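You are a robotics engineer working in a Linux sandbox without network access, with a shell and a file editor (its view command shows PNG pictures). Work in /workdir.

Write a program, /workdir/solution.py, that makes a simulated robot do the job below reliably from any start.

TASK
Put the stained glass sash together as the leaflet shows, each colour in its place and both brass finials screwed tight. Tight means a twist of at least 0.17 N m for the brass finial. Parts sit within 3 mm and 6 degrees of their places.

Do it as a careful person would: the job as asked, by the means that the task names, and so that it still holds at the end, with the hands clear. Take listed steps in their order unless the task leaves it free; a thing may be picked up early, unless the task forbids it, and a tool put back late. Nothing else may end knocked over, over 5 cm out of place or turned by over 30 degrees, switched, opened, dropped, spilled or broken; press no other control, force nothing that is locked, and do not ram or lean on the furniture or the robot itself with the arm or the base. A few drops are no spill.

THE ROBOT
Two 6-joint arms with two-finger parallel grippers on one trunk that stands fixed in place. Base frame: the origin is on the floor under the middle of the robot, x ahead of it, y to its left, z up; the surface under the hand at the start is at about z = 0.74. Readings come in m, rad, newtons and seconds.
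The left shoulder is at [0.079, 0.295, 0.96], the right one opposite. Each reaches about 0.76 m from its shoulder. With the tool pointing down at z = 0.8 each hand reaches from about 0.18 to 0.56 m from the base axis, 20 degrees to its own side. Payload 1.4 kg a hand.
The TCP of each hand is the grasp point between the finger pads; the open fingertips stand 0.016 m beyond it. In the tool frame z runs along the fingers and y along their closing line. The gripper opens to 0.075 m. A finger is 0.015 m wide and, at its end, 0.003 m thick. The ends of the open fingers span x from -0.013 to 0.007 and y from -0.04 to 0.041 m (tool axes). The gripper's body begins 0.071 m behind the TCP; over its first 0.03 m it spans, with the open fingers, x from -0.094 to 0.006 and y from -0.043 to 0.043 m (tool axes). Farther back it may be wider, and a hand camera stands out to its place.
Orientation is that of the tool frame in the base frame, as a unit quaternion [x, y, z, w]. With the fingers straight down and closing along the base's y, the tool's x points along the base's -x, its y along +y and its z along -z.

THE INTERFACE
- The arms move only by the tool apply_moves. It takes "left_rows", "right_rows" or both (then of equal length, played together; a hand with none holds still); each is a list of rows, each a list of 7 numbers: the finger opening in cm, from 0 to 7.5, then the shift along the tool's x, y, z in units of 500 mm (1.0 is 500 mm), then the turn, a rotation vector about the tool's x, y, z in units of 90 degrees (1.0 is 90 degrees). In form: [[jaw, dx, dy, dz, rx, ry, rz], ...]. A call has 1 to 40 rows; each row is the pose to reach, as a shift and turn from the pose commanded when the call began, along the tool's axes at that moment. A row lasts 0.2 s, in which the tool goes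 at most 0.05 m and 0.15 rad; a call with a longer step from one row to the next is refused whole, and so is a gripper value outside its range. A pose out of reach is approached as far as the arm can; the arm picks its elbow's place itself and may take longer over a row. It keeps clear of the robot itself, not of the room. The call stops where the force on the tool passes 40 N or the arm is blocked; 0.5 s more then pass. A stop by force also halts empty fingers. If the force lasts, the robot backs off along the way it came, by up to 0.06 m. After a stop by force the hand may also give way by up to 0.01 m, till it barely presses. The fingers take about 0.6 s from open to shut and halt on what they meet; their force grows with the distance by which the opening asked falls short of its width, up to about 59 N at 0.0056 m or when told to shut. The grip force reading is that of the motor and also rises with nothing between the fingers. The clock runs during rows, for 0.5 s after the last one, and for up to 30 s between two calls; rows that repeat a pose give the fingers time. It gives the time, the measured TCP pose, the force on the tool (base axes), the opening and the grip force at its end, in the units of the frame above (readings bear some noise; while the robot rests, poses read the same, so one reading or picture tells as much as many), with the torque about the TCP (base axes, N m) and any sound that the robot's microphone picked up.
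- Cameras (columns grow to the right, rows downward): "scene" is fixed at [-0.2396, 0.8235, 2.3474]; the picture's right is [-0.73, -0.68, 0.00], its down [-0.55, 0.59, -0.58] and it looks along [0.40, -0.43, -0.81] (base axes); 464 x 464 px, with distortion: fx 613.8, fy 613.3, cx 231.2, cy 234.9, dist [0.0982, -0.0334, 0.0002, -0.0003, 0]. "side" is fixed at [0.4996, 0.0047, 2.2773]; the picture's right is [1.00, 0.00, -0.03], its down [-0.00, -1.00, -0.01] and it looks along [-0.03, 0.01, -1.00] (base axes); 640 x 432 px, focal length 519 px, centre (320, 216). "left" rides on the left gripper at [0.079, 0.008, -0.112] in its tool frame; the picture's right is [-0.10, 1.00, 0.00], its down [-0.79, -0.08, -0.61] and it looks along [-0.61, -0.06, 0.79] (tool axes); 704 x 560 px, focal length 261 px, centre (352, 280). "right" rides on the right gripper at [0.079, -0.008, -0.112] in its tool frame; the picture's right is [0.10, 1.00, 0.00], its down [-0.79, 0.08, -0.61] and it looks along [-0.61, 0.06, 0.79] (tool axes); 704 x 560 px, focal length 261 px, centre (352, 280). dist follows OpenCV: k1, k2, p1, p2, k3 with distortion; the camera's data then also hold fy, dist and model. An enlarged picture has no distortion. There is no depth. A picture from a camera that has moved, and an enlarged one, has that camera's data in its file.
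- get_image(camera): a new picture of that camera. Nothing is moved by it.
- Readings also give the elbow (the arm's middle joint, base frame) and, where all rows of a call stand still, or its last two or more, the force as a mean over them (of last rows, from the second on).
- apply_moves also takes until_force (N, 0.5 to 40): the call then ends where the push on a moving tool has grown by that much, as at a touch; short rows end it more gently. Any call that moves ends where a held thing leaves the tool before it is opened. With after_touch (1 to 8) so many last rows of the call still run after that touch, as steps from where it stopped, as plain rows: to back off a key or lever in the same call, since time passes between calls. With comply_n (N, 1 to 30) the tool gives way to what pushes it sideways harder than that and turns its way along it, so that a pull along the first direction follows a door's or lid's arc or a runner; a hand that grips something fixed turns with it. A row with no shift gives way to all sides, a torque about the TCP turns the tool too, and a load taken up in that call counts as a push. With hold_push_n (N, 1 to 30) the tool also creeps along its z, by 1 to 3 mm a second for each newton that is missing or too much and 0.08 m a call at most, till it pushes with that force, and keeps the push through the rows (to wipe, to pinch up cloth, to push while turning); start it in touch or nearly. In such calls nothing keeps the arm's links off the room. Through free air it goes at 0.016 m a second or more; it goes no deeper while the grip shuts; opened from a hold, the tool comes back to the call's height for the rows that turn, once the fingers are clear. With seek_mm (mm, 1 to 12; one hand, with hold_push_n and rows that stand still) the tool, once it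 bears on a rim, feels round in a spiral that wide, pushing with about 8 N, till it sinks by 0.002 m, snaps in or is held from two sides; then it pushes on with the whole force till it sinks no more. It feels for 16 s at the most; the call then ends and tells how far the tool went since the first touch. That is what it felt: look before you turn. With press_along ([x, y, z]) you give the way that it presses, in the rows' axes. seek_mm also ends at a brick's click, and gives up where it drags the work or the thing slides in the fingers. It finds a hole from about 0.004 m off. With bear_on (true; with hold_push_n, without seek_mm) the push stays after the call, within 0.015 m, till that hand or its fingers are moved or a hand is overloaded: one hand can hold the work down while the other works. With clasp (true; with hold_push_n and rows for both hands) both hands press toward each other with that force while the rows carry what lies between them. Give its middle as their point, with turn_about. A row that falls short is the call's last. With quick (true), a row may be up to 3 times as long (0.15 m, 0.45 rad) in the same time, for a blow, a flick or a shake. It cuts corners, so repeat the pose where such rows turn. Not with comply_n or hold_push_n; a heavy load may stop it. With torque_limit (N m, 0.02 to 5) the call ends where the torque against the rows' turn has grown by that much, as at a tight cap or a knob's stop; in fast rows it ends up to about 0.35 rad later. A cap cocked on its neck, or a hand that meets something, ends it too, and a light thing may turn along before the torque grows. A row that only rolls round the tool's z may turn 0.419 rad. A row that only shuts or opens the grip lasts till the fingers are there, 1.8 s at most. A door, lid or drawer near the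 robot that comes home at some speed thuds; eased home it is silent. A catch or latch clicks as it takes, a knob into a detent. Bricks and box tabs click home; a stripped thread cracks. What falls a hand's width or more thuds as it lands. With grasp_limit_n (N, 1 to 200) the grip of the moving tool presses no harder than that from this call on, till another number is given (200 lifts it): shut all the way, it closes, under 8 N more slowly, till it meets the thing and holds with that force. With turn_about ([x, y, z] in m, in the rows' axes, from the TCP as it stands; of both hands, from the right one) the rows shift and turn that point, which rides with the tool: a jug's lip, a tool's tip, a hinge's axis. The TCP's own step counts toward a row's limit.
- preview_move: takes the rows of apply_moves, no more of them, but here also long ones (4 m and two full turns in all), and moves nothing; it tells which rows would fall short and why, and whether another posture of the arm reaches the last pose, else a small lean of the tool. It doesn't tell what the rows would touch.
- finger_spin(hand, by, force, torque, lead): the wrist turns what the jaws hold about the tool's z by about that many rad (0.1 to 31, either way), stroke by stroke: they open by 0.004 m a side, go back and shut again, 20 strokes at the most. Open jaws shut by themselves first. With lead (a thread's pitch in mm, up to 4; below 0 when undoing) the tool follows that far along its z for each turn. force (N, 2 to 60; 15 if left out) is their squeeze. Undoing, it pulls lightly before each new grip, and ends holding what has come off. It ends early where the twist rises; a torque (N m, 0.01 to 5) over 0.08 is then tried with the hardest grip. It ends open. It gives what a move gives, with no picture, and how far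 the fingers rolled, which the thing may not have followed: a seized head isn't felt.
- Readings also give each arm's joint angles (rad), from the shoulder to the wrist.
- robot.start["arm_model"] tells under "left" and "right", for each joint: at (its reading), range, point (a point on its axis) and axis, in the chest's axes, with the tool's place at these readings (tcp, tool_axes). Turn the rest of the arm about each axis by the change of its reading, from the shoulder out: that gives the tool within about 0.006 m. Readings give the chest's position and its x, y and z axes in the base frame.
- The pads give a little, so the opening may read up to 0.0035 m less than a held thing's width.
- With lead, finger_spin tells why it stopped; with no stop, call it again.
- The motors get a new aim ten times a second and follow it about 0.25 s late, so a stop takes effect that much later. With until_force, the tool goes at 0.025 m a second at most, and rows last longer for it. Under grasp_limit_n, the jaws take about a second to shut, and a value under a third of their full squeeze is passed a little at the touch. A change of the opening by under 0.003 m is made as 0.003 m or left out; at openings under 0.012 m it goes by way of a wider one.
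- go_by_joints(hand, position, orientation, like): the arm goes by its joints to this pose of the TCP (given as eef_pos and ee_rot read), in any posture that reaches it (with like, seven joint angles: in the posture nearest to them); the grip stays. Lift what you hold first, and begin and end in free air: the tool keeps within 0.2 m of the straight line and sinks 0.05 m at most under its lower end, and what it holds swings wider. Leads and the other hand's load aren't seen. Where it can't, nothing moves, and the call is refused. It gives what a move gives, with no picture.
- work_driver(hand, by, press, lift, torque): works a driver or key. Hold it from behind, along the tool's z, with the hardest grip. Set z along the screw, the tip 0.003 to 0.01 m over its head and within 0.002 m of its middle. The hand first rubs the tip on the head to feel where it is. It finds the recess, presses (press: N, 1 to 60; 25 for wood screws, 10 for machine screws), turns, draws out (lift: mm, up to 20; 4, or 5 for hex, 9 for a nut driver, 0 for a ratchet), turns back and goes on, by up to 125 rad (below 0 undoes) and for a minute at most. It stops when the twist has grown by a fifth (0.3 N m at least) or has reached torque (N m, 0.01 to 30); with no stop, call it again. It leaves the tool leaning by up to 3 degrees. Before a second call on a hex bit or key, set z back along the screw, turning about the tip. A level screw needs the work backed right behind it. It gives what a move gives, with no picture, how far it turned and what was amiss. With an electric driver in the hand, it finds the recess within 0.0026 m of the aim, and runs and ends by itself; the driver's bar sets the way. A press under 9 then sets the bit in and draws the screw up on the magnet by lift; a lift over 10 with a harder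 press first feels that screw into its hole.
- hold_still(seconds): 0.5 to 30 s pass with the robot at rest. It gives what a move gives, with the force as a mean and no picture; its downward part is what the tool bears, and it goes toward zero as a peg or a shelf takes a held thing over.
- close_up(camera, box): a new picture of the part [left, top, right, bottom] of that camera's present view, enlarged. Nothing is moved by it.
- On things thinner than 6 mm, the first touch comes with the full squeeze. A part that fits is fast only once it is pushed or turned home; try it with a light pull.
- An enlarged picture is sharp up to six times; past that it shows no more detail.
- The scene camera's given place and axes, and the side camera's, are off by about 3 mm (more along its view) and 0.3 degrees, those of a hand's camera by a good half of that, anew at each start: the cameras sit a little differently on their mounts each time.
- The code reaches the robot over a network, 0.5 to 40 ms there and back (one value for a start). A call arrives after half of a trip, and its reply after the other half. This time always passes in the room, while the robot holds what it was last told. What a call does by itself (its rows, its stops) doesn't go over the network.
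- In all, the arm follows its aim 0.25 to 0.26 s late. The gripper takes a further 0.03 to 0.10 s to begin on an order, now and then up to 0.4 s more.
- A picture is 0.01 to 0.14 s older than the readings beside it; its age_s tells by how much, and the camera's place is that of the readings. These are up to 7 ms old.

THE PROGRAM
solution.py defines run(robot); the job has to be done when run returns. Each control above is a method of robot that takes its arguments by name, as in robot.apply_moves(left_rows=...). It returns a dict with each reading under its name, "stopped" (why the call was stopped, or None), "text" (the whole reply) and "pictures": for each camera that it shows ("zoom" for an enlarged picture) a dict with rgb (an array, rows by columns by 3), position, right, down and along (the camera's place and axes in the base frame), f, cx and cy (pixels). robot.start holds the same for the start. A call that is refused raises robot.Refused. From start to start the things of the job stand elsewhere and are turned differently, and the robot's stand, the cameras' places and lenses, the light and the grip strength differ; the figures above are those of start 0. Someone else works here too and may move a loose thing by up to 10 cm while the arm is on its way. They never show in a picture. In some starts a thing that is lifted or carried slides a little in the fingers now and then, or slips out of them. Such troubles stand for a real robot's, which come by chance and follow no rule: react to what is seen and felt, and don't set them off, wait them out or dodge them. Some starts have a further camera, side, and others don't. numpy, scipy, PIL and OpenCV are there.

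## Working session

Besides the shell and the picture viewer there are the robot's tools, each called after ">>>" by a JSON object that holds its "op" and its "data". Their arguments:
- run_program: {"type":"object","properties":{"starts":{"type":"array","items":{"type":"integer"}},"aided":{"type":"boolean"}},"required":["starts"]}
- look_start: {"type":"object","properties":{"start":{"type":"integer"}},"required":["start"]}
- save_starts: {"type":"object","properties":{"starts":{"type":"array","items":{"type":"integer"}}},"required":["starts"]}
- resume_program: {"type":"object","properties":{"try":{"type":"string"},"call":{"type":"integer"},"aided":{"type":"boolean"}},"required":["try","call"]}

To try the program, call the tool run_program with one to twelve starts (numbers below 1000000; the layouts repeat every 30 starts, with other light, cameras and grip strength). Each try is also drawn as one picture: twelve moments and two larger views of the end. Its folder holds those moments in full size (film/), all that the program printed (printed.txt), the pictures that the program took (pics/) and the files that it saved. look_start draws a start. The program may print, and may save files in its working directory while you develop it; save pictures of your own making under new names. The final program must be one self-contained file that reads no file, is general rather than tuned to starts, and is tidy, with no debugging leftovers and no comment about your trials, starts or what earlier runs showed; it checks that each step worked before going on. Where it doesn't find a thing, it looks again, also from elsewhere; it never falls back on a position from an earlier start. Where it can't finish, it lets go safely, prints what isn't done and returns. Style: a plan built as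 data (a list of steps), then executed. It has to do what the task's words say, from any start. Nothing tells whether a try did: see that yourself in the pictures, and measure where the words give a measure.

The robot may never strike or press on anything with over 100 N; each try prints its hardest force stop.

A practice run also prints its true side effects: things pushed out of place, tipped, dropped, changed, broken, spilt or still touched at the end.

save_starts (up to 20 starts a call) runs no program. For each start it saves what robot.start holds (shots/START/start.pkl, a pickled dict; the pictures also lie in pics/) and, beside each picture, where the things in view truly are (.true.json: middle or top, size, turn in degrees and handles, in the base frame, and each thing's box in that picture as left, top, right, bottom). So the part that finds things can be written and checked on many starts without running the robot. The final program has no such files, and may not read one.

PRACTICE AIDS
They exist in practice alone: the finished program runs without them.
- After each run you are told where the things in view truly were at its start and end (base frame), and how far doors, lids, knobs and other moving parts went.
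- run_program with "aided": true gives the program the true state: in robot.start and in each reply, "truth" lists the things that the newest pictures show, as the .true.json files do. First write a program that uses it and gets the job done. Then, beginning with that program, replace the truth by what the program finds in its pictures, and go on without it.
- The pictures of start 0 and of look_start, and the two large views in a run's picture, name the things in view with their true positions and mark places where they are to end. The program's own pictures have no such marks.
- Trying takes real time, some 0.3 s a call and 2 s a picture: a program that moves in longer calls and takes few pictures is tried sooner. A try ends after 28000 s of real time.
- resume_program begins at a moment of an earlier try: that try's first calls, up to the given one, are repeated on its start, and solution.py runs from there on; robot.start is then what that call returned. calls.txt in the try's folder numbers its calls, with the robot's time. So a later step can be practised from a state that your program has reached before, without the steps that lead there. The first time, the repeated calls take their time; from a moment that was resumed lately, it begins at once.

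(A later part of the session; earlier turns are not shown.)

```bash
cd /workdir; cat src/i_plan.py
```

```text
# ---------------------------------------------------------------------------------------------------------------------
# The steps of the leaflet. A part's seat lies at x along the frame and z above the table. The other numbers are heights
# over the seat: at 'entry' the part first meets the frame, at 'inside' it can't catch on anything any more, and from
# 'fall' on it may be let go, where the wedge-shaped fingers can't follow it down between the uprights. All in mm.
# A finial's seat is the start of its thread.

Step = namedtuple("Step", "kind x z entry inside fall")
RAIL_SURFACE, THREAD = STILE_TOP + 20, 5.8
STEPS = [
    *[Step("upright", x, 9, 17, 9, 0) for x in (-MORTISE_X, MORTISE_X)],
    *[Step(colour + " pane", x, 26, 137, 129, 48) for colour, x in (("blue", BAY_X), ("red", 0), ("blue", -BAY_X))],
    *[Step("cross bar", x, 86.7, 76.3, 68, 30) for x in (-BAY_X, 0, BAY_X)],
    *[Step(colour + " pane", x, 97.4, 65.6, 58, 0) for colour, x in (("yellow", BAY_X), ("green", 0), ("yellow", -BAY_X))],
    Step("head rail", 0, STILE_TOP, 32, 3.5, 0),
    *[Step("finial", x, RAIL_SURFACE + THREAD, 6.2, 2.7, 0) for x in (-STUD_X, STUD_X)],
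]
SHELVING = Step("any part", 0, 0, 15, 7, 0)


def seat_of(step, height=0.0):
    return shift([step.x * MM, 0, step.z * MM + height])


def twists_of(kind):
    """The turns about the upright axis that leave a part as it is."""
    return turn(Z, np.arange(0, 360, 15 if kind == "finial" else 180) * DEG)


# ---------------------------------------------------------------------------------------------------------------------
# Planning, on tables of poses: which hand takes a part and how, and what has to be moved first to bring it in reach.

Carry = namedtuple("Carry", "body arm grasp goal cost holder", defaults=[None])
Placed = namedtuple("Placed", "shape name")
LEVEL_LOADS, FIXTURES = ("frame", "rack"), ("rack", "block", "leaflet")
ON_ITS_SIDE = shift(38 * MM * Z) @ turn(Z, [0, 0, np.pi, np.pi]) @ turn(Y, 2 * [np.pi / 2, -np.pi / 2]) @ shift(-32 * MM * Z)
STANCES = {"upright": ("block", twists_of("upright")), **{name + " pane": ("rack", ON_ITS_SIDE) for name in GLASS}}


def slides(body, grasp):
    """Whether a load is slid over the table, as the grasp couldn't hold it level."""
    return body.kind in LEVEL_LOADS and grasp.widths < 0.025


def ways_to_lay(kind, T):
    """The rests in which a part may be set down. A cross bar on its side can be turned far enough to fall flat."""
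    rest = rest_of(kind, T)
    if kind == "cross bar" and abs(rest[2, 2]) < 0.5:
        return [turn(X, 15 * DEG * rest[2, 1]), rest]
    return [rest]


def lift_of(body):
    return 0.024 if isinstance(body.carrier, Body) else 0.008


def riders(standing, body):
    """A body and what it carries, as far as the plan hasn't taken that off."""
    return [b for b, T in standing.items() if b is body or isinstance(b, Body) and b.rides_on(body)
            and np.allclose(inverse(standing[body]) @ T, inverse(body.pose()) @ b.pose(), atol=0.01)]


def moved(standing, body, T):
    """The poses after a body has been put at T, along with what it carries."""
    return {**standing, **{b: T @ inverse(standing[body]) @ standing[b] for b in riders(standing, body)}}


def without(standing, *bodies):
    gone = [b for body in bodies for b in riders(standing, body)]
    return {b: T for b, T in standing.items() if b not in gone}


def swept(body, start, goal):
    """The room that a body needs to slide from one pose to another."""
    return {Placed(body.shape, (body, k)): T for k, T in enumerate(between(start, goal, 5))}


def elbow_room(body, T):
    """The room that a hand needs round a small part."""
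    return {Placed(SHAPES["rack"], (body, k)): shift([*T[:2, 3], TABLE_Z]) @ turn(Z, k * np.pi / 2) for k in (0, 1)}


def is_near(body, standing, others, distance):
    return gaps(apply(standing[body], body.shape.skin)[None], 0, others)[0] < distance


def built_before(step):
    """The frame and the parts that are in it when a step begins, in the frame's axes."""
    return {Placed(SHAPES["frame"], None): np.eye(4), **{Placed(SHAPES[s.kind], s): seat_of(s) for s in STEPS[:STEPS.index(step)]}}


def lowest_heights(step, grasps, opening):
    """For each grasp (in the seat's axes), how near to the seat the hand can bring the part; infinite if not near enough."""
    heights = np.r_[np.arange(0, step.fall + 1, 2), np.linspace(step.fall + 8, step.entry + 20, 3)] * MM
    built, hand = built_before(step), hand_balls(opening)
    free = np.ones(len(grasps), bool)
    lowest = np.full(len(grasps), np.inf)
    for height in heights[::-1]:
        free[free] = gaps(apply(seat_of(step, height) @ grasps[free], hand[:, :3]), hand[:, 3], built) > 1.5 * MM
        lowest[free & (height <= step.fall * MM)] = height
    return lowest


def stroke_angles(arm, seat):
    """The longest clockwise run of angles, 200 degrees at the most, at which a hand can hold a finial on its stud."""
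    angles = np.arange(360, -360, -5) * DEG
    q = arm.solve(seat @ shift([[-THREAD * MM * Z], [0.03 * Z]]) @ turn(Z, angles) @ FINIAL_GRASP)
    able = np.flatnonzero(np.isfinite(posture_costs(q)).all(axis=0))
    run = max(np.split(able, np.flatnonzero(np.diff(able) > 1) + 1), key=len)
    spare = max(0, len(run) - 41) // 2
    return angles[run[spare:len(run) - spare]]


class Planner:
    def __init__(self, scene, frame):
        self.scene, self.frame, self.falls, self.seats, self.site = scene, frame, {}, {}, np.eye(4)
        self.random, self.variety = np.random.default_rng(0), 0.0

    def taking_costs(self, arm, body, grasps, standing, costs, enough):
        """The cost of each grasp for taking a body; varied after a failure, so that another way gets its turn."""
        costs = costs + self.random.uniform(0, self.variety, len(costs))
        return reach_costs(arm, standing[body], grasps, standing, lift_of(body), costs, enough)

    def seat_costs(self, arm, step, site):
        """The cost of each twist and grasp of the part for setting it into the frame at that site."""
        grasps = GRASPS[step.kind]
        poses, square = twists_of(step.kind)[:, None] @ grasps.poses, ~grasps.rough
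        if step not in self.falls:
            self.falls[step] = np.full(poses.shape[:2], np.inf)
            falls = lowest_heights(step, poses[:, square].reshape(-1, 4, 4), grasps.widths[square].max() + 4 * MM)
            self.falls[step][:, square] = falls.reshape(len(poses), -1)
        if not np.array_equal(site, self.site):
            self.site, self.seats = site, {}
        if (arm, step) not in self.seats:
            liking = {"head rail": 15 * np.abs(grasps.points[:, 0]), "upright": 8 * grasps.points[:, 2], "finial": grasps.poses[:, 2, 2] + 1}
            costs = grasps.costs + liking.get(step.kind, 0) + 80 * self.falls[step]
            able = np.isfinite(costs)
            heights = np.array([self.falls[step][able], np.full(able.sum(), (step.entry + 22) * MM)])
            q = arm.solve(site @ shift(heights[..., None] * Z) @ seat_of(step) @ poses[able], margin=1.3)
            costs[able] += posture_costs(q).max(axis=0) + 0.1 * np.nan_to_num(np.abs(q[0, :, 4] - np.pi / 2))
            self.seats[arm, step] = costs
        return self.seats[arm, step]

    def fitting(self, step, part, standing):
        """The best way to take a part and set it into the frame, or None."""
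        site, grasps, twists, ways = standing[self.frame], GRASPS[part.kind], twists_of(part.kind), []
        for arm in self.scene.arms:
            costs = self.seat_costs(arm, step, site)
            least = costs.min(axis=0)
            costs = costs + self.taking_costs(arm, part, grasps, standing, least, 4) - np.where(np.isfinite(least), least, 0)
            twist, k = np.unravel_index(np.argsort(costs, axis=None)[:min(16, np.isfinite(costs).sum())], costs.shape)
            if len(k):
                q = arm.solve(site @ seat_of(step, step.entry * MM) @ twists[twist] @ grasps.poses[k], margin=0)
                free = hand_gaps(arm, q, grasps.widths[k], without(standing, part)) > 0
                ways += [Carry(part, arm, chosen(grasps, j), seat_of(step) @ twists[i], costs[i, j], self.frame)
                         for i, j in zip(twist[free], k[free])]
        return min(ways, key=lambda way: way.cost, default=None)

    def level_path(self, arm, body, grasp, standing, goal):
        """Poses along which a heavy body can be carried level to the goal, or None."""
        start, others = standing[body], without(standing, body)
        load, step, share = load_points(self.scene, body), as_twist(inverse(start) @ goal), np.linspace(0, 1, 25)
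        leads = (1, 2, 0.5) if abs(step[5]) > 0.3 else (1,)
        for height, lead in itertools.product((0.001,) if slides(body, grasp) else (0.008, 0.045, 0.07, 0.1), leads):
            poses = shift(height * Z) @ start @ shift(np.outer(share, step[:3])) @ turn(Z, share ** lead * step[5])
            q = arm.solve(poses @ grasp.poses)
            if np.isnan(q).any() or np.abs(np.diff(q, axis=0)).max() > 0.5:
                continue
            room = np.minimum(gaps(apply(poses, load), 0, others), hand_gaps(arm, q, grasp.widths, others, 0.02))
            if np.all(room > np.minimum(0.012, np.minimum(room[0] + 0.03 * share, room[-1] + 0.03 * share[::-1]) - 3 * MM)):
                return poses
        return None

    def carrying(self, body, standing, goals, worth=lambda goal: 0, grasps=None, enough=1):
        """The best way to carry a body to one of the first few goals that will do; worth(goal) is the cost of leaving it there."""
        grasps, takes, found = grasps or GRASPS[body.kind], [], []
        for arm in self.scene.arms:
            costs = self.taking_costs(arm, body, grasps, standing, grasps.costs, 40)
            able = np.flatnonzero(np.isfinite(costs))
            if len(able) and len(goals):
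                q = arm.solve(goals[:, None] @ grasps.poses[able[::1 + len(able) * len(goals) // 8000]])
                takes.append((arm, costs, np.isfinite(posture_costs(q)).any(axis=1)))
        for k in np.flatnonzero(np.any([reach for _, _, reach in takes] or [[False]], axis=0))[:50]:
            after, ways = moved(standing, body, goals[k]), []
            for arm, costs, reach in takes:
                total = reach_costs(arm, goals[k], grasps, after, 0.02, costs, 6) if reach[k] else []
                ways += [Carry(body, arm, chosen(grasps, j), goals[k], total[j]) for j in np.flatnonzero(np.isfinite(total))]
            further = worth(goals[k]) if ways else np.inf
            for way in sorted(ways, key=lambda way: way.cost)[:8] if np.isfinite(further) else []:
                if body.kind not in LEVEL_LOADS or self.level_path(way.arm, body, way.grasp, standing, way.goal) is not None:
                    found.append(way._replace(cost=way.cost + further))
                    break
            if len(found) >= enough:
                break
        return min(found, key=lambda way: way.cost, default=None)

    def free_places(self, body, rest, worlds):
        """Poses on the table that keep clear of everything in each of these worlds; the handier ones first."""
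        spots = grid(np.arange(0.24, 0.62, 0.02), np.arange(-0.56, 0.57, 0.02), [TABLE_Z])
        goals = (shift(spots) @ turn(Z, self.random.uniform(0, 2 * np.pi, (4, len(spots))))).reshape(-1, 4, 4) @ rest
        points = apply(goals, body.shape.skin[::1 + len(body.shape.skin) // 30])
        goals[:, 2, 3] += TABLE_Z - points[..., 2].min(axis=1)
        points[..., 2] = TABLE_Z + 4 * MM
        room = np.min([gaps(points, 0.02, without(world, body)) + 0.02 for world in worlds], axis=0)
        reach = np.min([np.abs(np.linalg.norm(goals[:, :2, 3] - arm_base(hand)[:2], axis=1) - 0.37) for hand in SIDE], axis=0)
        costs = 4 * reach - 20 * room + np.abs(goals[:, 1, 3]) + self.random.uniform(0, 0.4, len(goals))
        usable = np.flatnonzero((room > 0.022) & (self.scene.inside_table(points).min(axis=1) > 0.03))
        return goals[usable[np.argsort(costs[usable])]]

    def errand(self, step, part, now, later, reserved):
        """A move, to be made now, that brings a part nearer to being fitted when the table looks as it will later."""
        def fitted_from(goal):
            way = self.fitting(step, part, {**later, part: goal})
            return way.cost if way else np.inf

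        def taken_from(goal):
            return min(self.taking_costs(arm, part, grasps, {**now, part: goal}, square_costs, 2).min() for arm in fitters)

        grasps = GRASPS[part.kind]
        square_costs = np.where(grasps.rough, np.inf, grasps.costs)
        fitters = [arm for arm in self.scene.arms if np.isfinite(self.seat_costs(arm, step, later[self.frame])).any()]
        for worlds, worth in (([now, {**later, **reserved}], fitted_from), ([now], taken_from)):
            for rest in ways_to_lay(part.kind, now[part]):
                goals = self.free_places(part, rest, worlds)
                near = [np.linalg.norm(goals[:, :2, 3] - arm_base(arm.hand)[:2], axis=1) < 0.53 for arm in fitters]
                move = self.carrying(part, now, goals[np.any(near, axis=0)], lambda goal: worth(at_rest(part.kind, goal)), enough=3)
                if move:
                    return move
        return None

    def shelving(self, step, part, standing):
        """The best way to stand a fallen part in a free slot from which it can be fitted, or None."""
        (kind, stances), grasps, ways = STANCES[part.kind], GRASPS["lying " + part.kind], []
        slots = [(holder, slot) for holder in self.scene.all(kind) for _, slot in CONTENTS[kind]
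                 if gaps(apply(standing[holder] @ slot, [[0, 0, 0.03]])[None], 0, standing)[0] > 0]
        for arm in self.scene.arms:
            costs = self.taking_costs(arm, part, grasps, standing, grasps.costs, 60)
            for (holder, slot), stance in itertools.product(slots, stances) if np.isfinite(costs).any() else []:
                after = {**standing, part: standing[holder] @ slot @ stance}
                total = reach_costs(arm, after[part], grasps, after, 0.04, costs, 1)
                if np.isfinite(total).any() and self.fitting(step, part, after):
                    ways.append(Carry(part, arm, chosen(grasps, total.argmin()), slot @ stance, total.min(), holder))
        return min(ways, key=lambda way: way.cost, default=None)

    def raising(self, step, part, now, later, reserved):
        """Like an errand, for a pane or an upright that has fallen: it is stood in a slot, or first laid where that can be done."""
        def shelved_from(goal):
            way = self.shelving(step, part, {**now, part: goal})
            return way.cost if way else np.inf

        goals = self.free_places(part, rest_of(part.kind, now[part]), [now])
        return self.shelving(step, part, now) or self.carrying(part, now, goals, shelved_from, GRASPS["lying " + part.kind])

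    def station(self, rack, jobs, standing):
        """The nearest place for a rack from which its panes can be fitted with ease, or else the first few of them."""
        nearer, aside, yaw = grid(np.arange(0, 0.22, 0.01), np.arange(-0.09, 0.091, 0.015), (-0.25, 0, 0.25)).T
        order = np.argsort(np.hypot(nearer, 1.3 * aside) + 0.1 * np.abs(yaw))
        goals = (shift(np.column_stack([-nearer, aside, 0 * yaw])) @ standing[rack] @ turn(Z, yaw))[order]
        points, start, others = apply(goals, rack.shape.skin[::4]), apply(standing[rack], rack.shape.skin[::4]), without(standing, rack)
        on_the_way = np.min([gaps(start + share * (points - start), 0, others) for share in (0.25, 0.5, 0.75)], axis=0)
        goals = goals[(gaps(points, 0, others) > 0.015) & (on_the_way > 0.012) & (self.scene.inside_table(points).min(axis=1) > 0.02)]
        easy = []
        for step, pane in jobs:
            able = {arm: np.isfinite(self.seat_costs(arm, step, standing[self.frame])).any(axis=0) for arm in self.scene.arms}
            easy.append(np.any([(posture_costs(arm.solve(goals[:, None] @ pane.relative() @ GRASPS[pane.kind].poses[k][::1 + k.sum() // 20]))
                                 < 0.1).any(axis=1) for arm, k in able.items()], axis=0))
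        for count in range(len(jobs), 0, -1):
            for goal in goals[np.all(easy[:count], axis=0)][:60:2]:
                if all(self.fitting(step, pane, moved(standing, rack, goal)) for step, pane in jobs[:count]):
                    return goal
        return None

    def sliding(self, rack, standing, goals):
        """A way to slide a rack to one of the goals; where its cleats are out of reach, to draw it nearer by the top of a pane."""
        hooks, T = GRASPS["hooked pane"], standing[rack]
        hooks = chosen(hooks, gaps(apply(T, hooks.points)[:, None], 0, standing) < 0)
        nearer = T @ shift(np.outer((0.07, 0.055, 0.04), -np.sign(T[0, 1]) * Y))
        nearer = nearer[gaps(apply(nearer, rack.shape.skin), 0, without(standing, rack)) > 0.01]
        far = goals[0, 0, 3] < T[0, 3] - 0.04
        return self.carrying(rack, standing, goals) or far and self.carrying(rack, standing, nearer, grasps=hooks)

    def jobs(self, steps, standing):
        """Gives each step its part: of a kind, the farther left a part stands, the farther left its seat."""
        parts = {}
        for kind in {step.kind for step in steps}:
            loose = sorted((body for body in self.scene.all(kind) if body.carrier is not self.frame), key=lambda b: standing[b][1, 3])
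            parts.update(zip(sorted((step for step in steps if step.kind == kind), key=lambda step: step.x), loose))
        return [(step, parts[step]) for step in steps]

    def heavy_move(self, body, goal, now):
        if gaps(apply(goal, body.shape.skin)[None], 0, without(now, body))[0] < 8 * MM:
            return None
        if body is not self.frame:
            return self.sliding(body, now, goal[None])
        return self.carrying(body, now, goal @ twists_of("frame")[:1 + (len(riders(now, body)) == 1)], enough=2)

    def empty_blocks(self, standing):
        return [block for block in self.scene.all("block") if len(riders(standing, block)) == 1]

    def targets(self, site, jobs, now):
        """Where the frame and the racks have to go, as far as they aren't there, and the room to be kept free for that."""
        targets, reserved, bare = {}, {}, without(now, *[part for _, part in jobs if not part.carrier])
        if not np.allclose(site, now[self.frame]):
            targets[self.frame] = reserved[Placed(self.frame.shape, (self.frame, None))] = site
            way = self.heavy_move(self.frame, site, bare)
            if way and slides(self.frame, way.grasp):
                reserved.update(swept(self.frame, now[self.frame], way.goal))
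        bare = moved(bare, self.frame, site)
        for rack in self.scene.all("rack"):
            panes = [(step, pane) for step, pane in jobs if pane.carrier is rack]
            if all(self.fitting(step, pane, without(bare, *self.scene.all("block"))) for step, pane in panes):
                continue
            goal = self.station(rack, panes, bare)
            if self.empty_blocks(now) and (goal is None or not self.heavy_move(rack, goal, bare)):
                goal = self.station(rack, panes, without(bare, *self.empty_blocks(now)))
            if goal is not None:
                targets[rack] = goal
                reserved.update(swept(rack, now[rack], goal))
        return targets, reserved

    def next_move(self, site, jobs, now, targets, reserved, given_up):
        """The light things are moved first, while the middle of the table is free. One that can't be is given up
        till its neighbours have made room."""
        later = now
        for body, goal in targets.items():
            later = moved(later, body, goal)
        for block in self.empty_blocks(now):
            if is_near(block, now, reserved, 0.012):
                return self.carrying(block, now, self.free_places(block, np.eye(4), [now, {**later, **reserved}]))
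        for step, part in jobs:
            if not part.carrier and part not in given_up and (is_near(part, now, reserved, 0.014) or not self.fitting(step, part, later)):
                move = (self.raising if part.kind in STANCES else self.errand)(step, part, now, later, reserved)
                if not move:
                    given_up.add(part)
                    reserved.update(elbow_room(part, now[part]))
                return move or self.next_move(site, jobs, now, targets, reserved, given_up)
            later = {**later, part: site @ seat_of(step)}
        return next(filter(None, (self.heavy_move(body, goal, now) for body, goal in reversed(targets.items()))), None)

    def preparation(self, site, jobs, now):
        """The moves that make room and bring the parts in reach and the frame to the site, and the table after them."""
        (targets, reserved), moves, given_up = self.targets(site, jobs, now), [], set()
        while len(moves) < 16 and (move := self.next_move(site, jobs, now, targets, reserved, given_up)):
            moves.append(move)
            goal = now[move.holder] @ move.goal if move.holder else at_rest(move.body.kind, move.goal)
            now = moved(now, move.body, site if move.body is self.frame else goal)
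            if move.body.kind != "rack" or not move.grasp.rough:
                targets.pop(move.body, None)
                reserved = {key: T for key, T in reserved.items() if key.name[0] is not move.body}
            given_up = {part for _, part in jobs if sum(other.body is part for other in moves) > 2}
        return moves, now

    def rehearse(self, site, jobs, now):
        """The moves to be made now for a site, and how many steps stay in doubt even if more is moved when their turn comes."""
        (moves, now), doubtful = self.preparation(site, jobs, now), 0
        if not np.allclose(site, now[self.frame]):
            return moves, len(jobs)
        for number, (step, part) in enumerate(jobs):
            if not self.fitting(step, part, now):
                now = self.preparation(site, jobs[number:], now)[1] if number else now
                doubtful += 0.01 if self.fitting(step, part, now) else 1
            now = {**now, part: site @ seat_of(step)}
        return moves, doubtful

    def sites(self, standing):
        """Places for the frame, the most promising first."""
        x, y, yaw = grid(np.arange(0.33, 0.455, 0.01), np.arange(-0.1, 0.101, 0.0125), np.arange(70, 111, 10) * DEG).T
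        sites = shift(np.column_stack([x, y, 0 * x + TABLE_Z])) @ turn(Z, yaw)
        points = apply(sites, self.frame.shape.skin[self.frame.shape.skin[:, 2] < 0.01][::2])
        costs = 12 * np.abs(x - 0.37) + 6 * np.abs(y) + 1.5 * np.abs(yaw - np.pi / 2)
        costs[self.scene.inside_table(points).min(axis=1) < 0.02] = np.inf
        for body, T in without(standing, self.frame).items():
            if body.carrier is None:
                room = gaps(points, 0.02, {body: T}) + 0.02
                costs += np.where(room < 0.012, np.inf, 30 * (0.05 - room)) if body.kind in FIXTURES else 0.4 * (room < 0.012) + 0.3 * (room < 0.035)
        tried = np.zeros((0, 3))
        for k in np.argsort(costs)[:np.isfinite(costs).sum()]:
            if np.all(np.linalg.norm((tried - [x[k], y[k], yaw[k]]) * [1, 1, 0.12], axis=1) > 0.024):
                tried = np.vstack([tried, [x[k], y[k], yaw[k]]])
                yield sites[k]

    def serves(self, site, steps):
        """Whether the seats of these steps are in reach with the frame at that site, and the finials can be turned there."""
        arms = self.scene.arms
        return (all(any(len(stroke_angles(arm, site @ seat_of(step))) > 15 for arm in arms) for step in STEPS[-2:])
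                and all(any(np.isfinite(self.seat_costs(arm, step, site)).any() for arm in arms) for step in steps))

    def best_preparation(self, steps, earlier_site):
        """A site for the frame, and the moves that make things ready for these steps there. The frame stays if it can."""
        now, plans, errors = self.scene.poses(), [], shift([[0, 0, 0], [0.005, 0.005, 0], [0.005, -0.005, 0]])
        sites = itertools.chain((site for site in (now[self.frame], earlier_site) if self.serves(site, steps)),
                                (site for site in self.sites(now) if all(self.serves(T, steps) for T in errors @ site)))
        for site in itertools.islice(sites, 8):
            moves, doubtful = self.rehearse(site, self.jobs(steps, now), now)
            plans.append((doubtful, site, moves))
            if doubtful < 1:
                break
        if not plans:
            raise Trouble("there is no room for the frame")
        return min(plans, key=lambda plan: plan[0])[1:]
```

```bash
cd /workdir; cat src/j_survey.py src/k_work.py
```

```text
# ---------------------------------------------------------------------------------------------------------------------
# Finding the things on the table.

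THINGS = ["frame", "rack", "rack", "block", "head rail"] + 3 * ["cross bar"] + 2 * ["finial"]
LOOKOUTS = np.array([[0.1, -0.3, 1.7, 1.5, np.pi / 2, 0], [0.6, 0, 1.45, 1.5, np.pi / 2, 0], [-0.1, 0.45, 1, 1.5, np.pi / 2, -0.5],
                     [-0.75, 0.3, 1.1, 1.5, np.pi / 2, -0.9], [0.9, 0.4, 1.05, 1.5, np.pi / 2, -0.5],
                     [-0.3, 0.5, 0.95, 1.5, np.pi / 2, 0.6], [0.3, 0.5, 0.95, 1.5, np.pi / 2, 0.4],
                     [-0.35, 0.05, 1.35, 1.5, np.pi / 2, -0.2]])
LIKELY, PROVEN = 0.35, 0.38


class Surveyor(Hands):
    def __init__(self, robot):
        super().__init__(robot)
        self.groups, self.missing, self.marks, self.random = [], [], [], np.random.default_rng(0)
        for kind in THINGS:
            base = Body(self.scene.filter, kind, None, np.eye(4), doubt(0, 0))
            self.groups.append([base] + [Body(self.scene.filter, name, base, local, doubt([1, 0.4, 0.2], [1.2, 0.4, 1]))
                                         for name, local in CONTENTS.get(kind, [])])
        self.blank, self.lookouts = self.scene.save(), LOOKOUTS

    def lose(self, body):
        """Takes a body out of the scene, with all that it carries, to be searched for."""
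        group = [body] + [other for other in self.scene.bodies if other.carrier is body]
        self.scene.bodies = [other for other in self.scene.bodies if other not in group]
        self.missing.append(group)

    def in_sight(self, view, points):
        """Whether most of these points lie in a view, with nothing known before them."""
        rays = points - view.camera.pose()[:3, 3]
        return np.mean(view.shows(*view.project(points)) & (self.scene.cast(view.camera, rays)[0] > 0.9)) > 0.75

    def overview(self, arm):
        """A whole view from a hand's camera, fitted to the known bodies, and the materials of its pixels; None if it doesn't fit."""
        view, before = self.picture(arm.camera), self.scene.save()
        if arm.camera.table_colour is None:
            arm.camera.table_colour = table_colour(view)
        supports = fit(self.scene, [view], self.scene.bodies)
        if supports and np.median(list(supports.values())) < PROVEN:
            self.scene.restore(before)
            return view, None
        labels = materials_in(view)
        self.marks.append(at_points(view, labels, SPOTS, UNKNOWN))
        trusted = np.array(self.marks[min(2, len(self.marks) // 3):])
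        self.scene.table = ConvexHull(largest_patch((trusted == TABLE).any(axis=0))[:, :2]).equations
        return view, labels

    def prove(self, template, view, T):
        """Looks closely at a likely pose, and adds the group to the scene if its edges are there."""
        scene, group, base, before = self.scene, template.group, template.group[0], self.scene.save()
        if not self.in_sight(view, apply(T, np.vstack([points for _, points in template.inner]))):
            return False
        close = self.picture(view.camera, apply(T, template.corners))
        labels = materials_in(close)
        if template.radius < 0.05:
            T = template.refined(scene, close, labels, T)
        base.put(None, at_rest(base.kind, T @ template.rest), table_doubt(template.rest, 60, 12))
        for pane in group[1:] if base.kind == "rack" else []:
            pane.kind = glass_of(close, labels, pane.pose())
        scene.bodies += group
        supports = fit(scene, [view, close], group, within=min(0.012, template.radius / 12))
        if min(supports.get(base, 0), np.mean([supports.get(body, 0) for body in group])) > PROVEN:
            return True
        scene.restore(before)
        return False

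    def look_for_missing(self, arm, fallen):
        """Searches a hand's view for what is missing; what has fallen may lie in any way."""
        view, labels = self.overview(arm)
        absent = set()
        for group in list(self.missing) if labels is not None else []:
            kind = group[0].kind
            for rest in RESTS.get(kind, [np.eye(4)])[:None if fallen else 1] if kind not in absent else []:
                template = Template(group, rest)
                found = template.search(self.scene, view, labels) if template.radius > 0.05 or self.scene.bodies else []
                if any(score > LIKELY and self.prove(template, view, T) for score, T in found):
                    self.missing.remove(group)
                    break
            else:
                absent.add(kind)

    def look_round(self, least, fallen):
        """Looks from one place after another till nothing is missing."""
        for number, (posture, arm) in enumerate(itertools.product(self.lookouts, self.arms)):
            if number >= least and not self.missing:
                return
            self.travel(arm, posture)
            self.look_for_missing(arm, fallen)
        if self.missing:
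            self.lookouts = LOOKOUTS + self.random.uniform(-1, 1, LOOKOUTS.shape) * [0.2, 0.05, 0.1, 0, 0.15, 0.5]
            raise Trouble("not found: " + ", ".join(group[0].kind for group in self.missing))

    def survey(self):
        """Finds the table, the things on it and the leaflet's stand, which hides a patch of the table."""
        self.scene.restore(self.blank)
        self.missing, self.marks, self.scene.table = list(self.groups), [], None
        self.look_round(8, False)
        marks = np.array(self.marks[2:])
        patch = largest_patch((marks == PAPER).any(axis=0) & (marks != TABLE).all(axis=0) & (self.scene.inside_table(SPOTS) > 0))
        if len(patch) > 50:
            hull = ConvexHull(patch[:, :2])
            front = np.argmin(np.ptp(patch[hull.simplices, 1], axis=1) * hull.equations[:, 0])
            yaw = np.arctan2(hull.equations[front, 0], -hull.equations[front, 1])
            T = shift(patch[hull.simplices[front, 0]]) @ turn(Z, yaw)
            x, y, _ = apply(inverse(T), patch).T
            self.scene.add("leaflet", None, T @ shift((x[y < 0.04].min() + x[y < 0.04].max()) / 2 * X), doubt(0, 0))


# ---------------------------------------------------------------------------------------------------------------------
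# Handling: taking a part, setting it down, setting it into a seat, and screwing a finial down.

PECKS = np.array([[0, 0], [0, 0], [0.7, 0], [-0.7, 0], [0, 0.6], [0, -0.6], [1.4, 0], [-1.4, 0]]) * MM
EMPTY, STROKE_OPENING = 1.2 * MM, 36 * MM
RUNNING_GRIP, RUNNING_TWIST, FINAL_GRIP, FINAL_TWIST = 25, 0.22, 45, 0.27


def squared(body, local, grasp):
    """The pose that a body takes in the hand when the fingers press it square and into their middle."""
    across = local[1, :3]
    if body.kind == "finial" and abs(across[2]) < 0.8:
        across = unit(across * [1, 1, 0])
    else:
        across = np.sign(across) * (np.abs(across) == np.abs(across).max())
    point, axis = apply(local, [grasp.points])[0], np.cross(local[:3, :3] @ across, Y)
    return shift(point * [1, 0, 1]) @ turn(unit(axis), np.arcsin(np.linalg.norm(axis))) @ shift(-point) @ local


def backed_off(tool, length):
    return shift(length * way_out(tool)) @ tool


class Fitting:
    """A part on its way to a goal in a holder. Its seat is the middle of its underside there, in the holder's axes."""

    def __init__(self, step, arm, part, holder, goal):
        box = apply(goal, part.shape.box)
        self.step, self.arm, self.part, self.holder, self.goal = step, arm, part, holder, goal
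        self.socket, self.length = shift([*box[:, :2].mean(axis=0), box[:, 2].min()]), np.ptp(box[:, 0]) / 2
        self.twist, self.lever = inverse(self.socket) @ goal, max(0.03, self.length)
        self.entry, self.inside = step.entry * MM, step.inside * MM

    def seat(self, height=0.0):
        return self.holder.pose() @ self.socket @ shift(height * Z)

    def tool(self, height, aside=(0, 0)):
        return self.seat(height) @ shift([*aside, 0]) @ self.twist @ inverse(self.part.relative())

    def foot(self):
        return (self.part.relative() @ inverse(self.twist))[:3, 3]

    def height(self):
        return (inverse(self.seat()) @ self.part.pose() @ inverse(self.twist))[2, 3]

    def release(self):
        """The height down to which the hand can follow the part."""
        grasp, fall = self.twist @ inverse(self.part.relative()), self.step.fall * MM
        return fall and min(lowest_heights(self.step, grasp[None], self.arm.width + 3 * MM)[0], fall)

    def spots(self):
        """The places to look at closely, each as the corners of a box."""
        boxes = [span(0.02, x * MM) for x in (-STUD_X, STUD_X)] if self.step.kind == "head rail" else [span(2 * self.length)]
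        return [apply(self.seat(self.entry), grid(xs, span(0.02), (-0.005, 0.02))) for xs in boxes]


class Worker(Surveyor):
    def __init__(self, robot):
        super().__init__(robot)
        self.frame = self.groups[0][0]
        self.planner, self.origins, self.whereabouts = Planner(self.scene, self.frame), {}, {}

    def settle(self, arm, target, point=FINGERTIP, within=0.7 * MM, yaw_weight=0.04):
        """Steers till a point of the tool is over its place."""
        for _ in range(4):
            miss, twist = arm.miss(target, point), as_twist(target @ inverse(arm.pose()))[3:]
            if np.linalg.norm(miss * [1, 1, 0.25]) < within and np.linalg.norm(twist * [0.04, 0.04, yaw_weight]) < within:
                break
            arm.steer(target, point, yaw_weight)

    def take(self, way):
        """Closes a hand on a body, looking at it on the way."""
        arm, body, grasp = way.arm, way.body, way.grasp
        if min(hand_gaps(arm, arm.q[None], opening, self.scene.poses())[0] for opening in (0, grasp.openings)) < 8 * MM:
            self.travel(arm, REST)
        arm.jaw = arm.width = grasp.openings
        self.travel(arm, arm.solve(backed_off(body.pose() @ grasp.poses, 0.045), margin=0.7))
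        for length in (0.016, 0):
            expected = inverse(arm.pose()) @ body.pose() @ grasp.poses
            self.locate([body], [arm], [apply(body.pose(), grasp.points + grid(*[span(min(0.12, 2 * body.shape.radius))] * 3))])
            surprise = as_twist(inverse(arm.pose() @ expected) @ body.pose() @ grasp.poses)
            if np.linalg.norm(surprise * np.repeat([1, 0.05], 3)) > 8 * MM + length / 2:
                raise Trouble(f"the {body} stands a little elsewhere")
            arm.glide(backed_off(body.pose() @ grasp.poses, length))
        self.settle(arm, body.pose() @ grasp.poses, within=1.2 * MM)
        self.origins.setdefault(body, (body.carrier, body.relative()))
        if body.kind == "rack":
            arm.grip(grasp.widths - 2.5 * MM * (not grasp.rough), 12)
        else:
            arm.grip(0)
        if not -3 * MM < arm.width - grasp.widths < 3 * MM + 8 * MM * grasp.rough or arm.width < EMPTY:
            arm.grip(grasp.openings)
            raise Lost(body)
        self.whereabouts[body] = [(body.carrier, body.relative())]
        local = inverse(arm.pose()) @ body.pose()
        body.put(arm, local if slides(body, grasp) else squared(body, local, grasp), doubt(0.3, 0.3))
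        unsettle(body, 4 if grasp.rough else 1.5)
        if not slides(body, grasp):
            arm.burden = [(5, LINKS[5] + apply(body.relative(), [body.shape.centre])[0], MASSES[body.kind.split()[-1]])]

    def let_go(self, arm, opening):
        arm.burden = []
        arm.follow([arm.q], 0.01, learn=False)
        arm.grip(opening)

    def set_down(self, arm, tool, opening):
        """Lowers what a hand holds onto the table, lets go, and looks where it has come to rest."""
        body, tool = self.scene.held(arm), shift(-1.5 * MM * Z) @ tool
        arm.glide(tool, 0.006, learn=False)
        arm.steer(tool, FINGERTIP, learn=False)
        T = at_rest(body.kind, body.pose())
        self.let_go(arm, opening)
        body.put(None, T, table_doubt(T, 2, 2))
        self.whereabouts.pop(body)
        self.withdraw(arm, way_out(arm.pose()))
        self.locate([body], [arm], leeway=1)

    def carry(self, way):
        """Takes a body and sets it down on the table."""
        arm, body, grasp = way.arm, way.body, way.grasp
        level = body.kind in LEVEL_LOADS
        path = self.planner.level_path(arm, body, grasp, self.scene.poses(), way.goal) if level else None
        if level and path is None:
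            raise Trouble(f"there is no free way for the {body}")
        if arm_gaps(arm, arm.solve(way.goal @ grasp.poses, margin=0)[None], arm.other.balls())[0] < ARMS_APART + 0.08:
            self.travel(arm.other, REST)
        self.take(way)
        tool = way.goal @ (grasp.poses if level or grasp.rough else inverse(body.relative()))
        if level:
            arm.glide(path[0] @ grasp.poses, 0.006, learn=False)
            arm.trace(path @ grasp.poses, 0.008, learn=False)
        else:
            arm.glide(shift(0.012 * Z) @ arm.pose())
            self.travel(arm, arm.solve(shift(0.02 * Z) @ tool, margin=0.5))
            if not grasp.rough:
                self.locate([body], [arm])
                tool = way.goal @ inverse(body.relative())
        self.set_down(arm, tool, grasp.openings)

    def align(self, fitting, eyes, height):
        """Brings the part over its entry, by eye."""
        arm = fitting.arm
        for _ in range(3):
            self.settle(arm, fitting.tool(height), fitting.foot(), 0.6 * MM, fitting.lever)
            foreseen = fitting.tool(height)
            self.locate([fitting.part, fitting.holder], eyes, fitting.spots(), leeway=0.5)
            if np.linalg.norm(apply(inverse(foreseen) @ fitting.tool(height), [fitting.foot()]) - fitting.foot()) < 1.2 * MM:
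                break

    def enter(self, fitting, start, aside, pushes):
        """Lowers the part in short steps till it is inside; where it sticks, pushes and wiggles it. Tells whether it got in."""
        arm, foot, stalls = fitting.arm, fitting.foot(), 0
        self.settle(arm, fitting.tool(start, aside), foot, 0.4 * MM, fitting.lever)
        while fitting.height() > fitting.inside:
            before = fitting.height()
            caught = before < fitting.entry - 2 * MM
            if stalls < 2:
                arm.steer(fitting.tool(before - (3.5 + 2 * stalls) * MM, aside), foot, fitting.lever, learn=False)
            elif stalls < 4 and pushes or stalls < 6 and caught:
                arm.press(-min(3 * stalls - 2, 7) * Z + caught * (-1) ** stalls * min(stalls, 4) * fitting.seat()[:3, 0], foot)
            else:
                return False
            stalls = 0 if before - fitting.height() > (1 if stalls < 2 else 2.5) * MM else stalls + 1
        return True

    def lower(self, fitting):
        """Lowers the part as far as the hand can follow it. Tells whether it got deep enough to be let go."""
        arm, end = fitting.arm, fitting.release()
        for _ in range(6):
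            before = fitting.height()
            if before < end + 1.5 * MM:
                break
            arm.glide(fitting.tool(max(end, before - 0.04)), 0.007, learn=False)
            if before - fitting.height() < 1 * MM:
                arm.press(-6 * Z, fitting.foot())
                if before - fitting.height() < 2 * MM:
                    break
        return fitting.height() < max(end + 4 * MM, 0.7 * fitting.entry)

    def insert(self, fitting):
        """Brings a held part to its seat, watched by the other hand's camera, and lets it go in there. Gives the watching hands."""
        arm, part, holder = fitting.arm, fitting.part, fitting.holder
        self.travel(arm, arm.solve(fitting.tool(fitting.entry + 0.022), margin=0.5))
        busy = arm.solve(np.array([fitting.tool(fitting.entry), fitting.tool(fitting.release())]), margin=0)
        eyes = [arm] + self.watch(arm.other, np.vstack(fitting.spots()), busy, arm.pose()[:3, 1])
        self.locate([part, holder], eyes, [corners(part, holder)])
        self.align(fitting, eyes, fitting.entry + (15 if fitting.step.fall or fitting.entry > 0.06 else 7) * MM)
        self.whereabouts[part].insert(0, (holder, fitting.goal))
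        start = fitting.entry + 3 * MM
        for attempt, aside in enumerate(PECKS):
            if self.enter(fitting, start, aside, attempt > 1) and self.lower(fitting):
                break
            start = min(fitting.entry, fitting.height() + 2 * MM) + 3 * MM
            arm.glide(fitting.tool(start + 2 * MM), 0.005, learn=False)
            self.locate([part, holder], eyes, fitting.spots(), leeway=1)
        else:
            raise Trouble(f"the {part} doesn't go in")
        self.let_go(arm, arm.width + 13 * MM)
        part.put(*self.whereabouts.pop(part)[0], doubt([0.5, 0.5, 3], 0.7))
        self.withdraw(arm, Z)
        return eyes

    def transfer(self, way, step):
        """Takes a part and sets it into a holder. Gives the watching hands."""
        lift = lift_of(way.body)
        self.take(way)
        way.arm.glide(shift(lift * Z) @ way.arm.pose(), 0.008, learn=False)
        return self.insert(Fitting(step, way.arm, way.body, way.holder, way.goal))

    def twist(self, arm, tools, grip, pace, torque):
        """Grips a finial, turns it through these poses and lets go. Tells whether the torque was reached on the way."""
        self.settle(arm, tools[0], within=1 * MM)
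        arm.grip(0, grip)
        if abs(arm.width - 24 * MM) > 3 * MM:
            raise Trouble("the fingers didn't close on the finial")
        try:
            arm.trace(shift(-1 * MM * Z) @ tools[1:], pace, learn=False, torque_limit=torque)
        except Stopped:
            pass
        reason = arm.reply["stopped"] or ""
        arm.grip(STROKE_OPENING)
        return "torque grew" in reason

    def screw(self, step, finial):
        """Runs a finial down its stud in strokes; once it stops on the head rail, tightens it with a slow, firm one."""
        arm, angles = max(((arm, stroke_angles(arm, self.frame.pose() @ seat_of(step))) for arm in self.arms), key=lambda pair: len(pair[1]))
        if len(angles) < 10:
            raise Trouble("no hand reaches the finial")
        fitting = Fitting(step, arm, finial, self.frame, seat_of(step, -THREAD * MM))
        turns = turn(Z, angles) @ FINIAL_GRASP
        arm.jaw = arm.width = STROKE_OPENING
        self.travel(arm, arm.solve(fitting.seat(0.035) @ turns[0], margin=0.5))
        eyes = [arm] + self.watch(arm.other, fitting.spots()[0], arm.solve(fitting.seat() @ turns[::6], margin=0), arm.pose()[:3, 0])
        self.locate([finial, self.frame], eyes, fitting.spots(), leeway=1.5)
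        arm.glide(fitting.seat(fitting.height()) @ turns[0])
        stops = 0
        for _ in range(1000 // len(angles)):
            height = fitting.height()
            tools = fitting.seat(height) @ turns
            if stops and height < stops * 0.7 * MM:
                if self.twist(arm, tools[:6], FINAL_GRIP, 0.004, FINAL_TWIST):
                    return self.withdraw(arm, Z)
                stops = 0
            else:
                stops = stops + 1 if self.twist(arm, tools, RUNNING_GRIP, 0.04, RUNNING_TWIST) or height < -0.1 * MM else 0
            reached = np.argmax(np.trace(inverse(arm.pose()) @ tools, axis1=1, axis2=2))
            arm.trace(tools[reached::-1], 0.09, quick=True)
            finial.loosen(doubt([0, 0, 1], 0))
            self.locate([finial, self.frame], eyes, fitting.spots(), leeway=1)
        raise Trouble("the finial doesn't get tight")
```

```bash
cd /workdir; cat src/l_main.py; cat dev/build.sh dev/full.py
```

```text
# ---------------------------------------------------------------------------------------------------------------------
# The job: its tasks, what is done when one of them fails, and the plan.

Task = namedtuple("Task", "words action arguments")
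ATTEMPTS = 12


class Builder(Worker):
    def __init__(self, robot):
        super().__init__(robot)
        self.site, self.seated = np.eye(4), {}

    def open_steps(self):
        return [step for step in STEPS if step not in self.seated or self.seated[step].carrier is not self.frame]

    def prepare(self):
        """Brings the frame to where the hands reach its seats, and the parts to where they can be taken. Where a rough grasp
        leaves a thing isn't known beforehand, so the rest is then planned anew."""
        for _ in range(8):
            self.site, moves = self.planner.best_preparation(self.open_steps(), self.site)
            for move in moves:
                if move.holder:
                    self.transfer(move, SHELVING)
                else:
                    self.carry(move)
                if move.grasp.rough:
                    break
            else:
                return

    def fetch(self, step):
        """The way to take a step's part and set it in; where there is none, things are moved first."""
        for _ in range(3):
            standing = self.scene.poses()
            parts = [part for other, part in self.planner.jobs(self.open_steps(), standing) if other.kind == step.kind]
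            way = next(filter(None, (self.planner.fitting(step, part, standing) for part in parts)), None)
            if way:
                return way
            self.prepare()
        raise Trouble(f"no hand can bring a {step.kind} to its seat")

    def offset(self, step):
        """How far a step's part is from its seat, and by how much it leans."""
        T = inverse(seat_of(step)) @ self.seated[step].relative()
        return T[:3, 3], np.arccos(min(1, T[2, 2]))

    def install(self, step):
        """Sets a part into the frame and sees that it sits there."""
        if step not in self.open_steps():
            eyes = self.watch_any(self.seated[step])
        else:
            way = self.fetch(step)
            self.seated[step] = way.body
            eyes = self.transfer(way, step)
        part = self.seated[step]
        self.locate([part], eyes, leeway=1.5)
        way, lean = self.offset(step)
        if np.linalg.norm(way * [1, 1, 0]) > 2.5 * MM or way[2] > 2.5 * MM or lean > 5 * DEG:
            raise Trouble(f"the {part} doesn't sit in its place")

    def tighten(self, step):
        self.screw(step, self.seated[step])

    def put_back(self, body):
        """Brings a rack or the block back to where it stood, in stages if need be."""
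        home = self.origins[body][1]
        x, y, yaw = grid(*[np.arange(-0.03, 0.031, 0.006)] * 2, (0, -0.2, 0.2)).T
        order = np.argsort(np.hypot(x, y) + 0.03 * np.abs(yaw))
        goals = (home @ shift(np.column_stack([x, y, 0 * x])) @ turn(Z, yaw))[order[np.hypot(x, y)[order] < 0.031]]
        for _ in range(4):
            away, standing = as_twist(inverse(home) @ body.pose()), self.scene.poses()
            if np.linalg.norm(away[:3]) < 0.04 and abs(away[5]) < 24 * DEG:
                return
            way = self.planner.carrying(body, standing, goals) or self.planner.carrying(body, standing, between(home, body.pose(), 8)[:5])
            if way:
                self.carry(way)
        raise Trouble(f"the {body} isn't back in its place")

    def tidy(self):
        for body in self.scene.all("rack") + self.scene.all("block"):
            if body in self.origins:
                self.put_back(body)
        for arm in self.arms:
            self.travel(arm, REST)

    def watch_any(self, body):
        """Brings the cameras of the free hands to where they see a body."""
        return [eye for arm in self.arms if not self.scene.held(arm) for eye in self.watch(arm, corners(body))]

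    def put_away(self, arm, body):
        """Gets rid of what a hand holds: back into its holder, or onto the table."""
        holder, local = self.whereabouts[body][-1]
        if body.kind in LEVEL_LOADS:
            return self.set_down(arm, at_rest(body.kind, body.pose()) @ inverse(body.relative()), arm.width + 16 * MM)
        self.extract(arm, body)
        if holder:
            try:
                return self.insert(Fitting(SHELVING, arm, body, holder, local))
            except Lost:
                self.extract(arm, body)
        places = self.planner.free_places(body, rest_of(body.kind, local) if not holder else np.eye(4), [self.scene.poses()])
        tools = np.vstack([local[None][:not holder], places[:300]]) @ inverse(body.relative())
        q = arm.solve(shift([[[0, 0, 0]], [[0, 0, 0.02]]]) @ tools, margin=0.5)
        for k in np.flatnonzero(~np.isnan(q).any(axis=(0, 2))):
            if hand_gaps(arm, q[:, k], arm.width + 16 * MM, self.scene.poses([body]), 3 * MM).min() > 0:
                self.travel(arm, q[1, k])
                return self.set_down(arm, tools[k], arm.width + 16 * MM)
        raise Trouble(f"there is no place to put the {body}")

    def extract(self, arm, body):
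        """Lifts a held part straight up till it is free."""
        lifts = shift(np.arange(0.005, 0.17, 0.005)[:, None] * Z)
        free = gaps(apply(lifts @ body.pose(), body.shape.skin), 0, self.scene.poses([body])) > 8 * MM
        arm.trace((lifts @ arm.pose())[:free.argmax() + 1], 0.008, learn=False)

    def refind(self, body, places):
        """Looks for a body in the places where it may be, and failing that all over the table."""
        for carrier, local in places:
            body.put(carrier, local, doubt(1, 1) if carrier else table_doubt(local, 1, 1))
            eyes = self.watch_any(body)
            try:
                if eyes:
                    return self.locate([body], eyes, leeway=1.5, needed=PROVEN / SEEN_WELL)
            except Lost:
                pass
        self.lose(body)

    def recover(self, trouble):
        """Empties and frees the hands, and finds again what has been moved or dropped."""
        lost = {}
        if isinstance(trouble, Lost) and not isinstance(trouble.body.carrier, Arm):
            lost = {body: [(body.carrier, body.relative())] for body in (trouble.body.carrier, trouble.body) if body}
        for arm in self.arms:
            body = self.scene.held(arm)
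            if body:
                if body.kind != "rack":
                    arm.grip(0)
                if arm.width > EMPTY:
                    self.put_away(arm, body)
                    continue
                arm.burden, lost[body] = [], self.whereabouts.pop(body)
                body.put(*lost[body][-1], doubt(1, 1))
            if hand_gaps(arm, arm.q[None], 0, self.scene.poses())[0] < 0.012:
                arm.grip(max(arm.jaw, arm.width + 10 * MM * (arm.jaw == 0)))
                self.withdraw(arm, way_out(arm.pose()))
        for body, places in lost.items():
            if body in self.scene.bodies:
                self.refind(body, places)
        self.look_round(0, True)

    def achieve(self, task):
        """Tries a task, and again after each failure has been dealt with. Tells whether it got done."""
        trouble = None
        for attempt in range(ATTEMPTS):
            try:
                if trouble:
                    self.recover(trouble)
                self.planner.variety = min(0.4 * attempt, 1.5)
                task.action(self, *task.arguments)
                return True
            except (Trouble, ValueError, IndexError) as failure:
                trouble = failure
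                print(f"Couldn't {task.words} yet: {trouble}.")
        return False

    def give_up(self):
        """Lets go of what is still held and clears the hands, as far as that can be done safely."""
        self.missing = []
        self.achieve(Task("empty the hands", Builder.recover, [None]))
        self.achieve(PLAN[-1])


PLAN = [
    Task("find the parts", Builder.survey, []),
    Task("bring the frame and the parts in reach", Builder.prepare, []),
    *[Task(f"set in the {step.kind} at {step.x} mm", Builder.install, [step]) for step in STEPS if step.kind != "finial"],
    *[Task(f"{words} the finial at {step.x} mm", action, [step]) for step in STEPS if step.kind == "finial"
      for words, action in (("put on", Builder.install), ("tighten", Builder.tighten))],
    Task("put the racks back and clear the hands", Builder.tidy, []),
]


def run(robot):
    builder = Builder(robot)
    for number, task in enumerate(PLAN):
        if not builder.achieve(task):
            builder.give_up()
            print("Not done:", "; ".join(task.words for task in PLAN[number:]))
            return
    print("The sash is put together and both finials are tight.")
#!/bin/sh
# usage: build.sh [extra files]  -> solution.py
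cd /workdir; if [ $# -eq 0 ]; then cat src/[a-z]_*.py > solution.py; else cat src/[a-z]_*.py dev/devlib.py "$@" > solution.py; fi; python -m py_compile solution.py
RESUME=None; UPTO=99
_print=print; NOTES=[]
def print(*a,**k):
    if k: return _print(*a,**k)
    log('###',*a); e=sys.exc_info()[1]
    if e is not None:
        tb=traceback.extract_tb(e.__traceback__); log('    at',' > '.join(f.name for f in tb if f.name not in('_','<lambda>','achieve')))
        if not isinstance(e,Trouble): log(traceback.format_exc())
        if not isinstance(e,(Trouble,)) or len(NOTES)>=14: raise KeyboardInterrupt
        NOTES.append('%d:%s'%(ROBOT[0].n,str(e)[:60])); dump(BUILDER[0],'fail_%04d.pkl'%ROBOT[0].n)
BUILDER=[None]
def run(robot):
    ROBOT[0]=robot=Counted(robot)
    if RESUME: W=load(RESUME); robot.n=int(RESUME[-8:-4])
    else: W=Builder(robot); W.done=0
    BUILDER[0]=W
    try:
        while W.done<min(UPTO,len(PLAN)):
            dump(W,'state_%04d.pkl'%robot.n); log('TASK',W.done,PLAN[W.done].words)
            if not W.achieve(PLAN[W.done]): W.give_up(); break
            W.done+=1
        dump(W,'state_%04d.pkl'%robot.n)
    except (Exception,KeyboardInterrupt) as e: log(traceback.format_exc()); NOTES.append(repr(e.__context__ or e)[:80])
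    log('END',W.done,STATS,'cpu',time.process_time()); _print('done',W.done,'of',len(PLAN),'troubles',len(NOTES),NOTES[:2])
```

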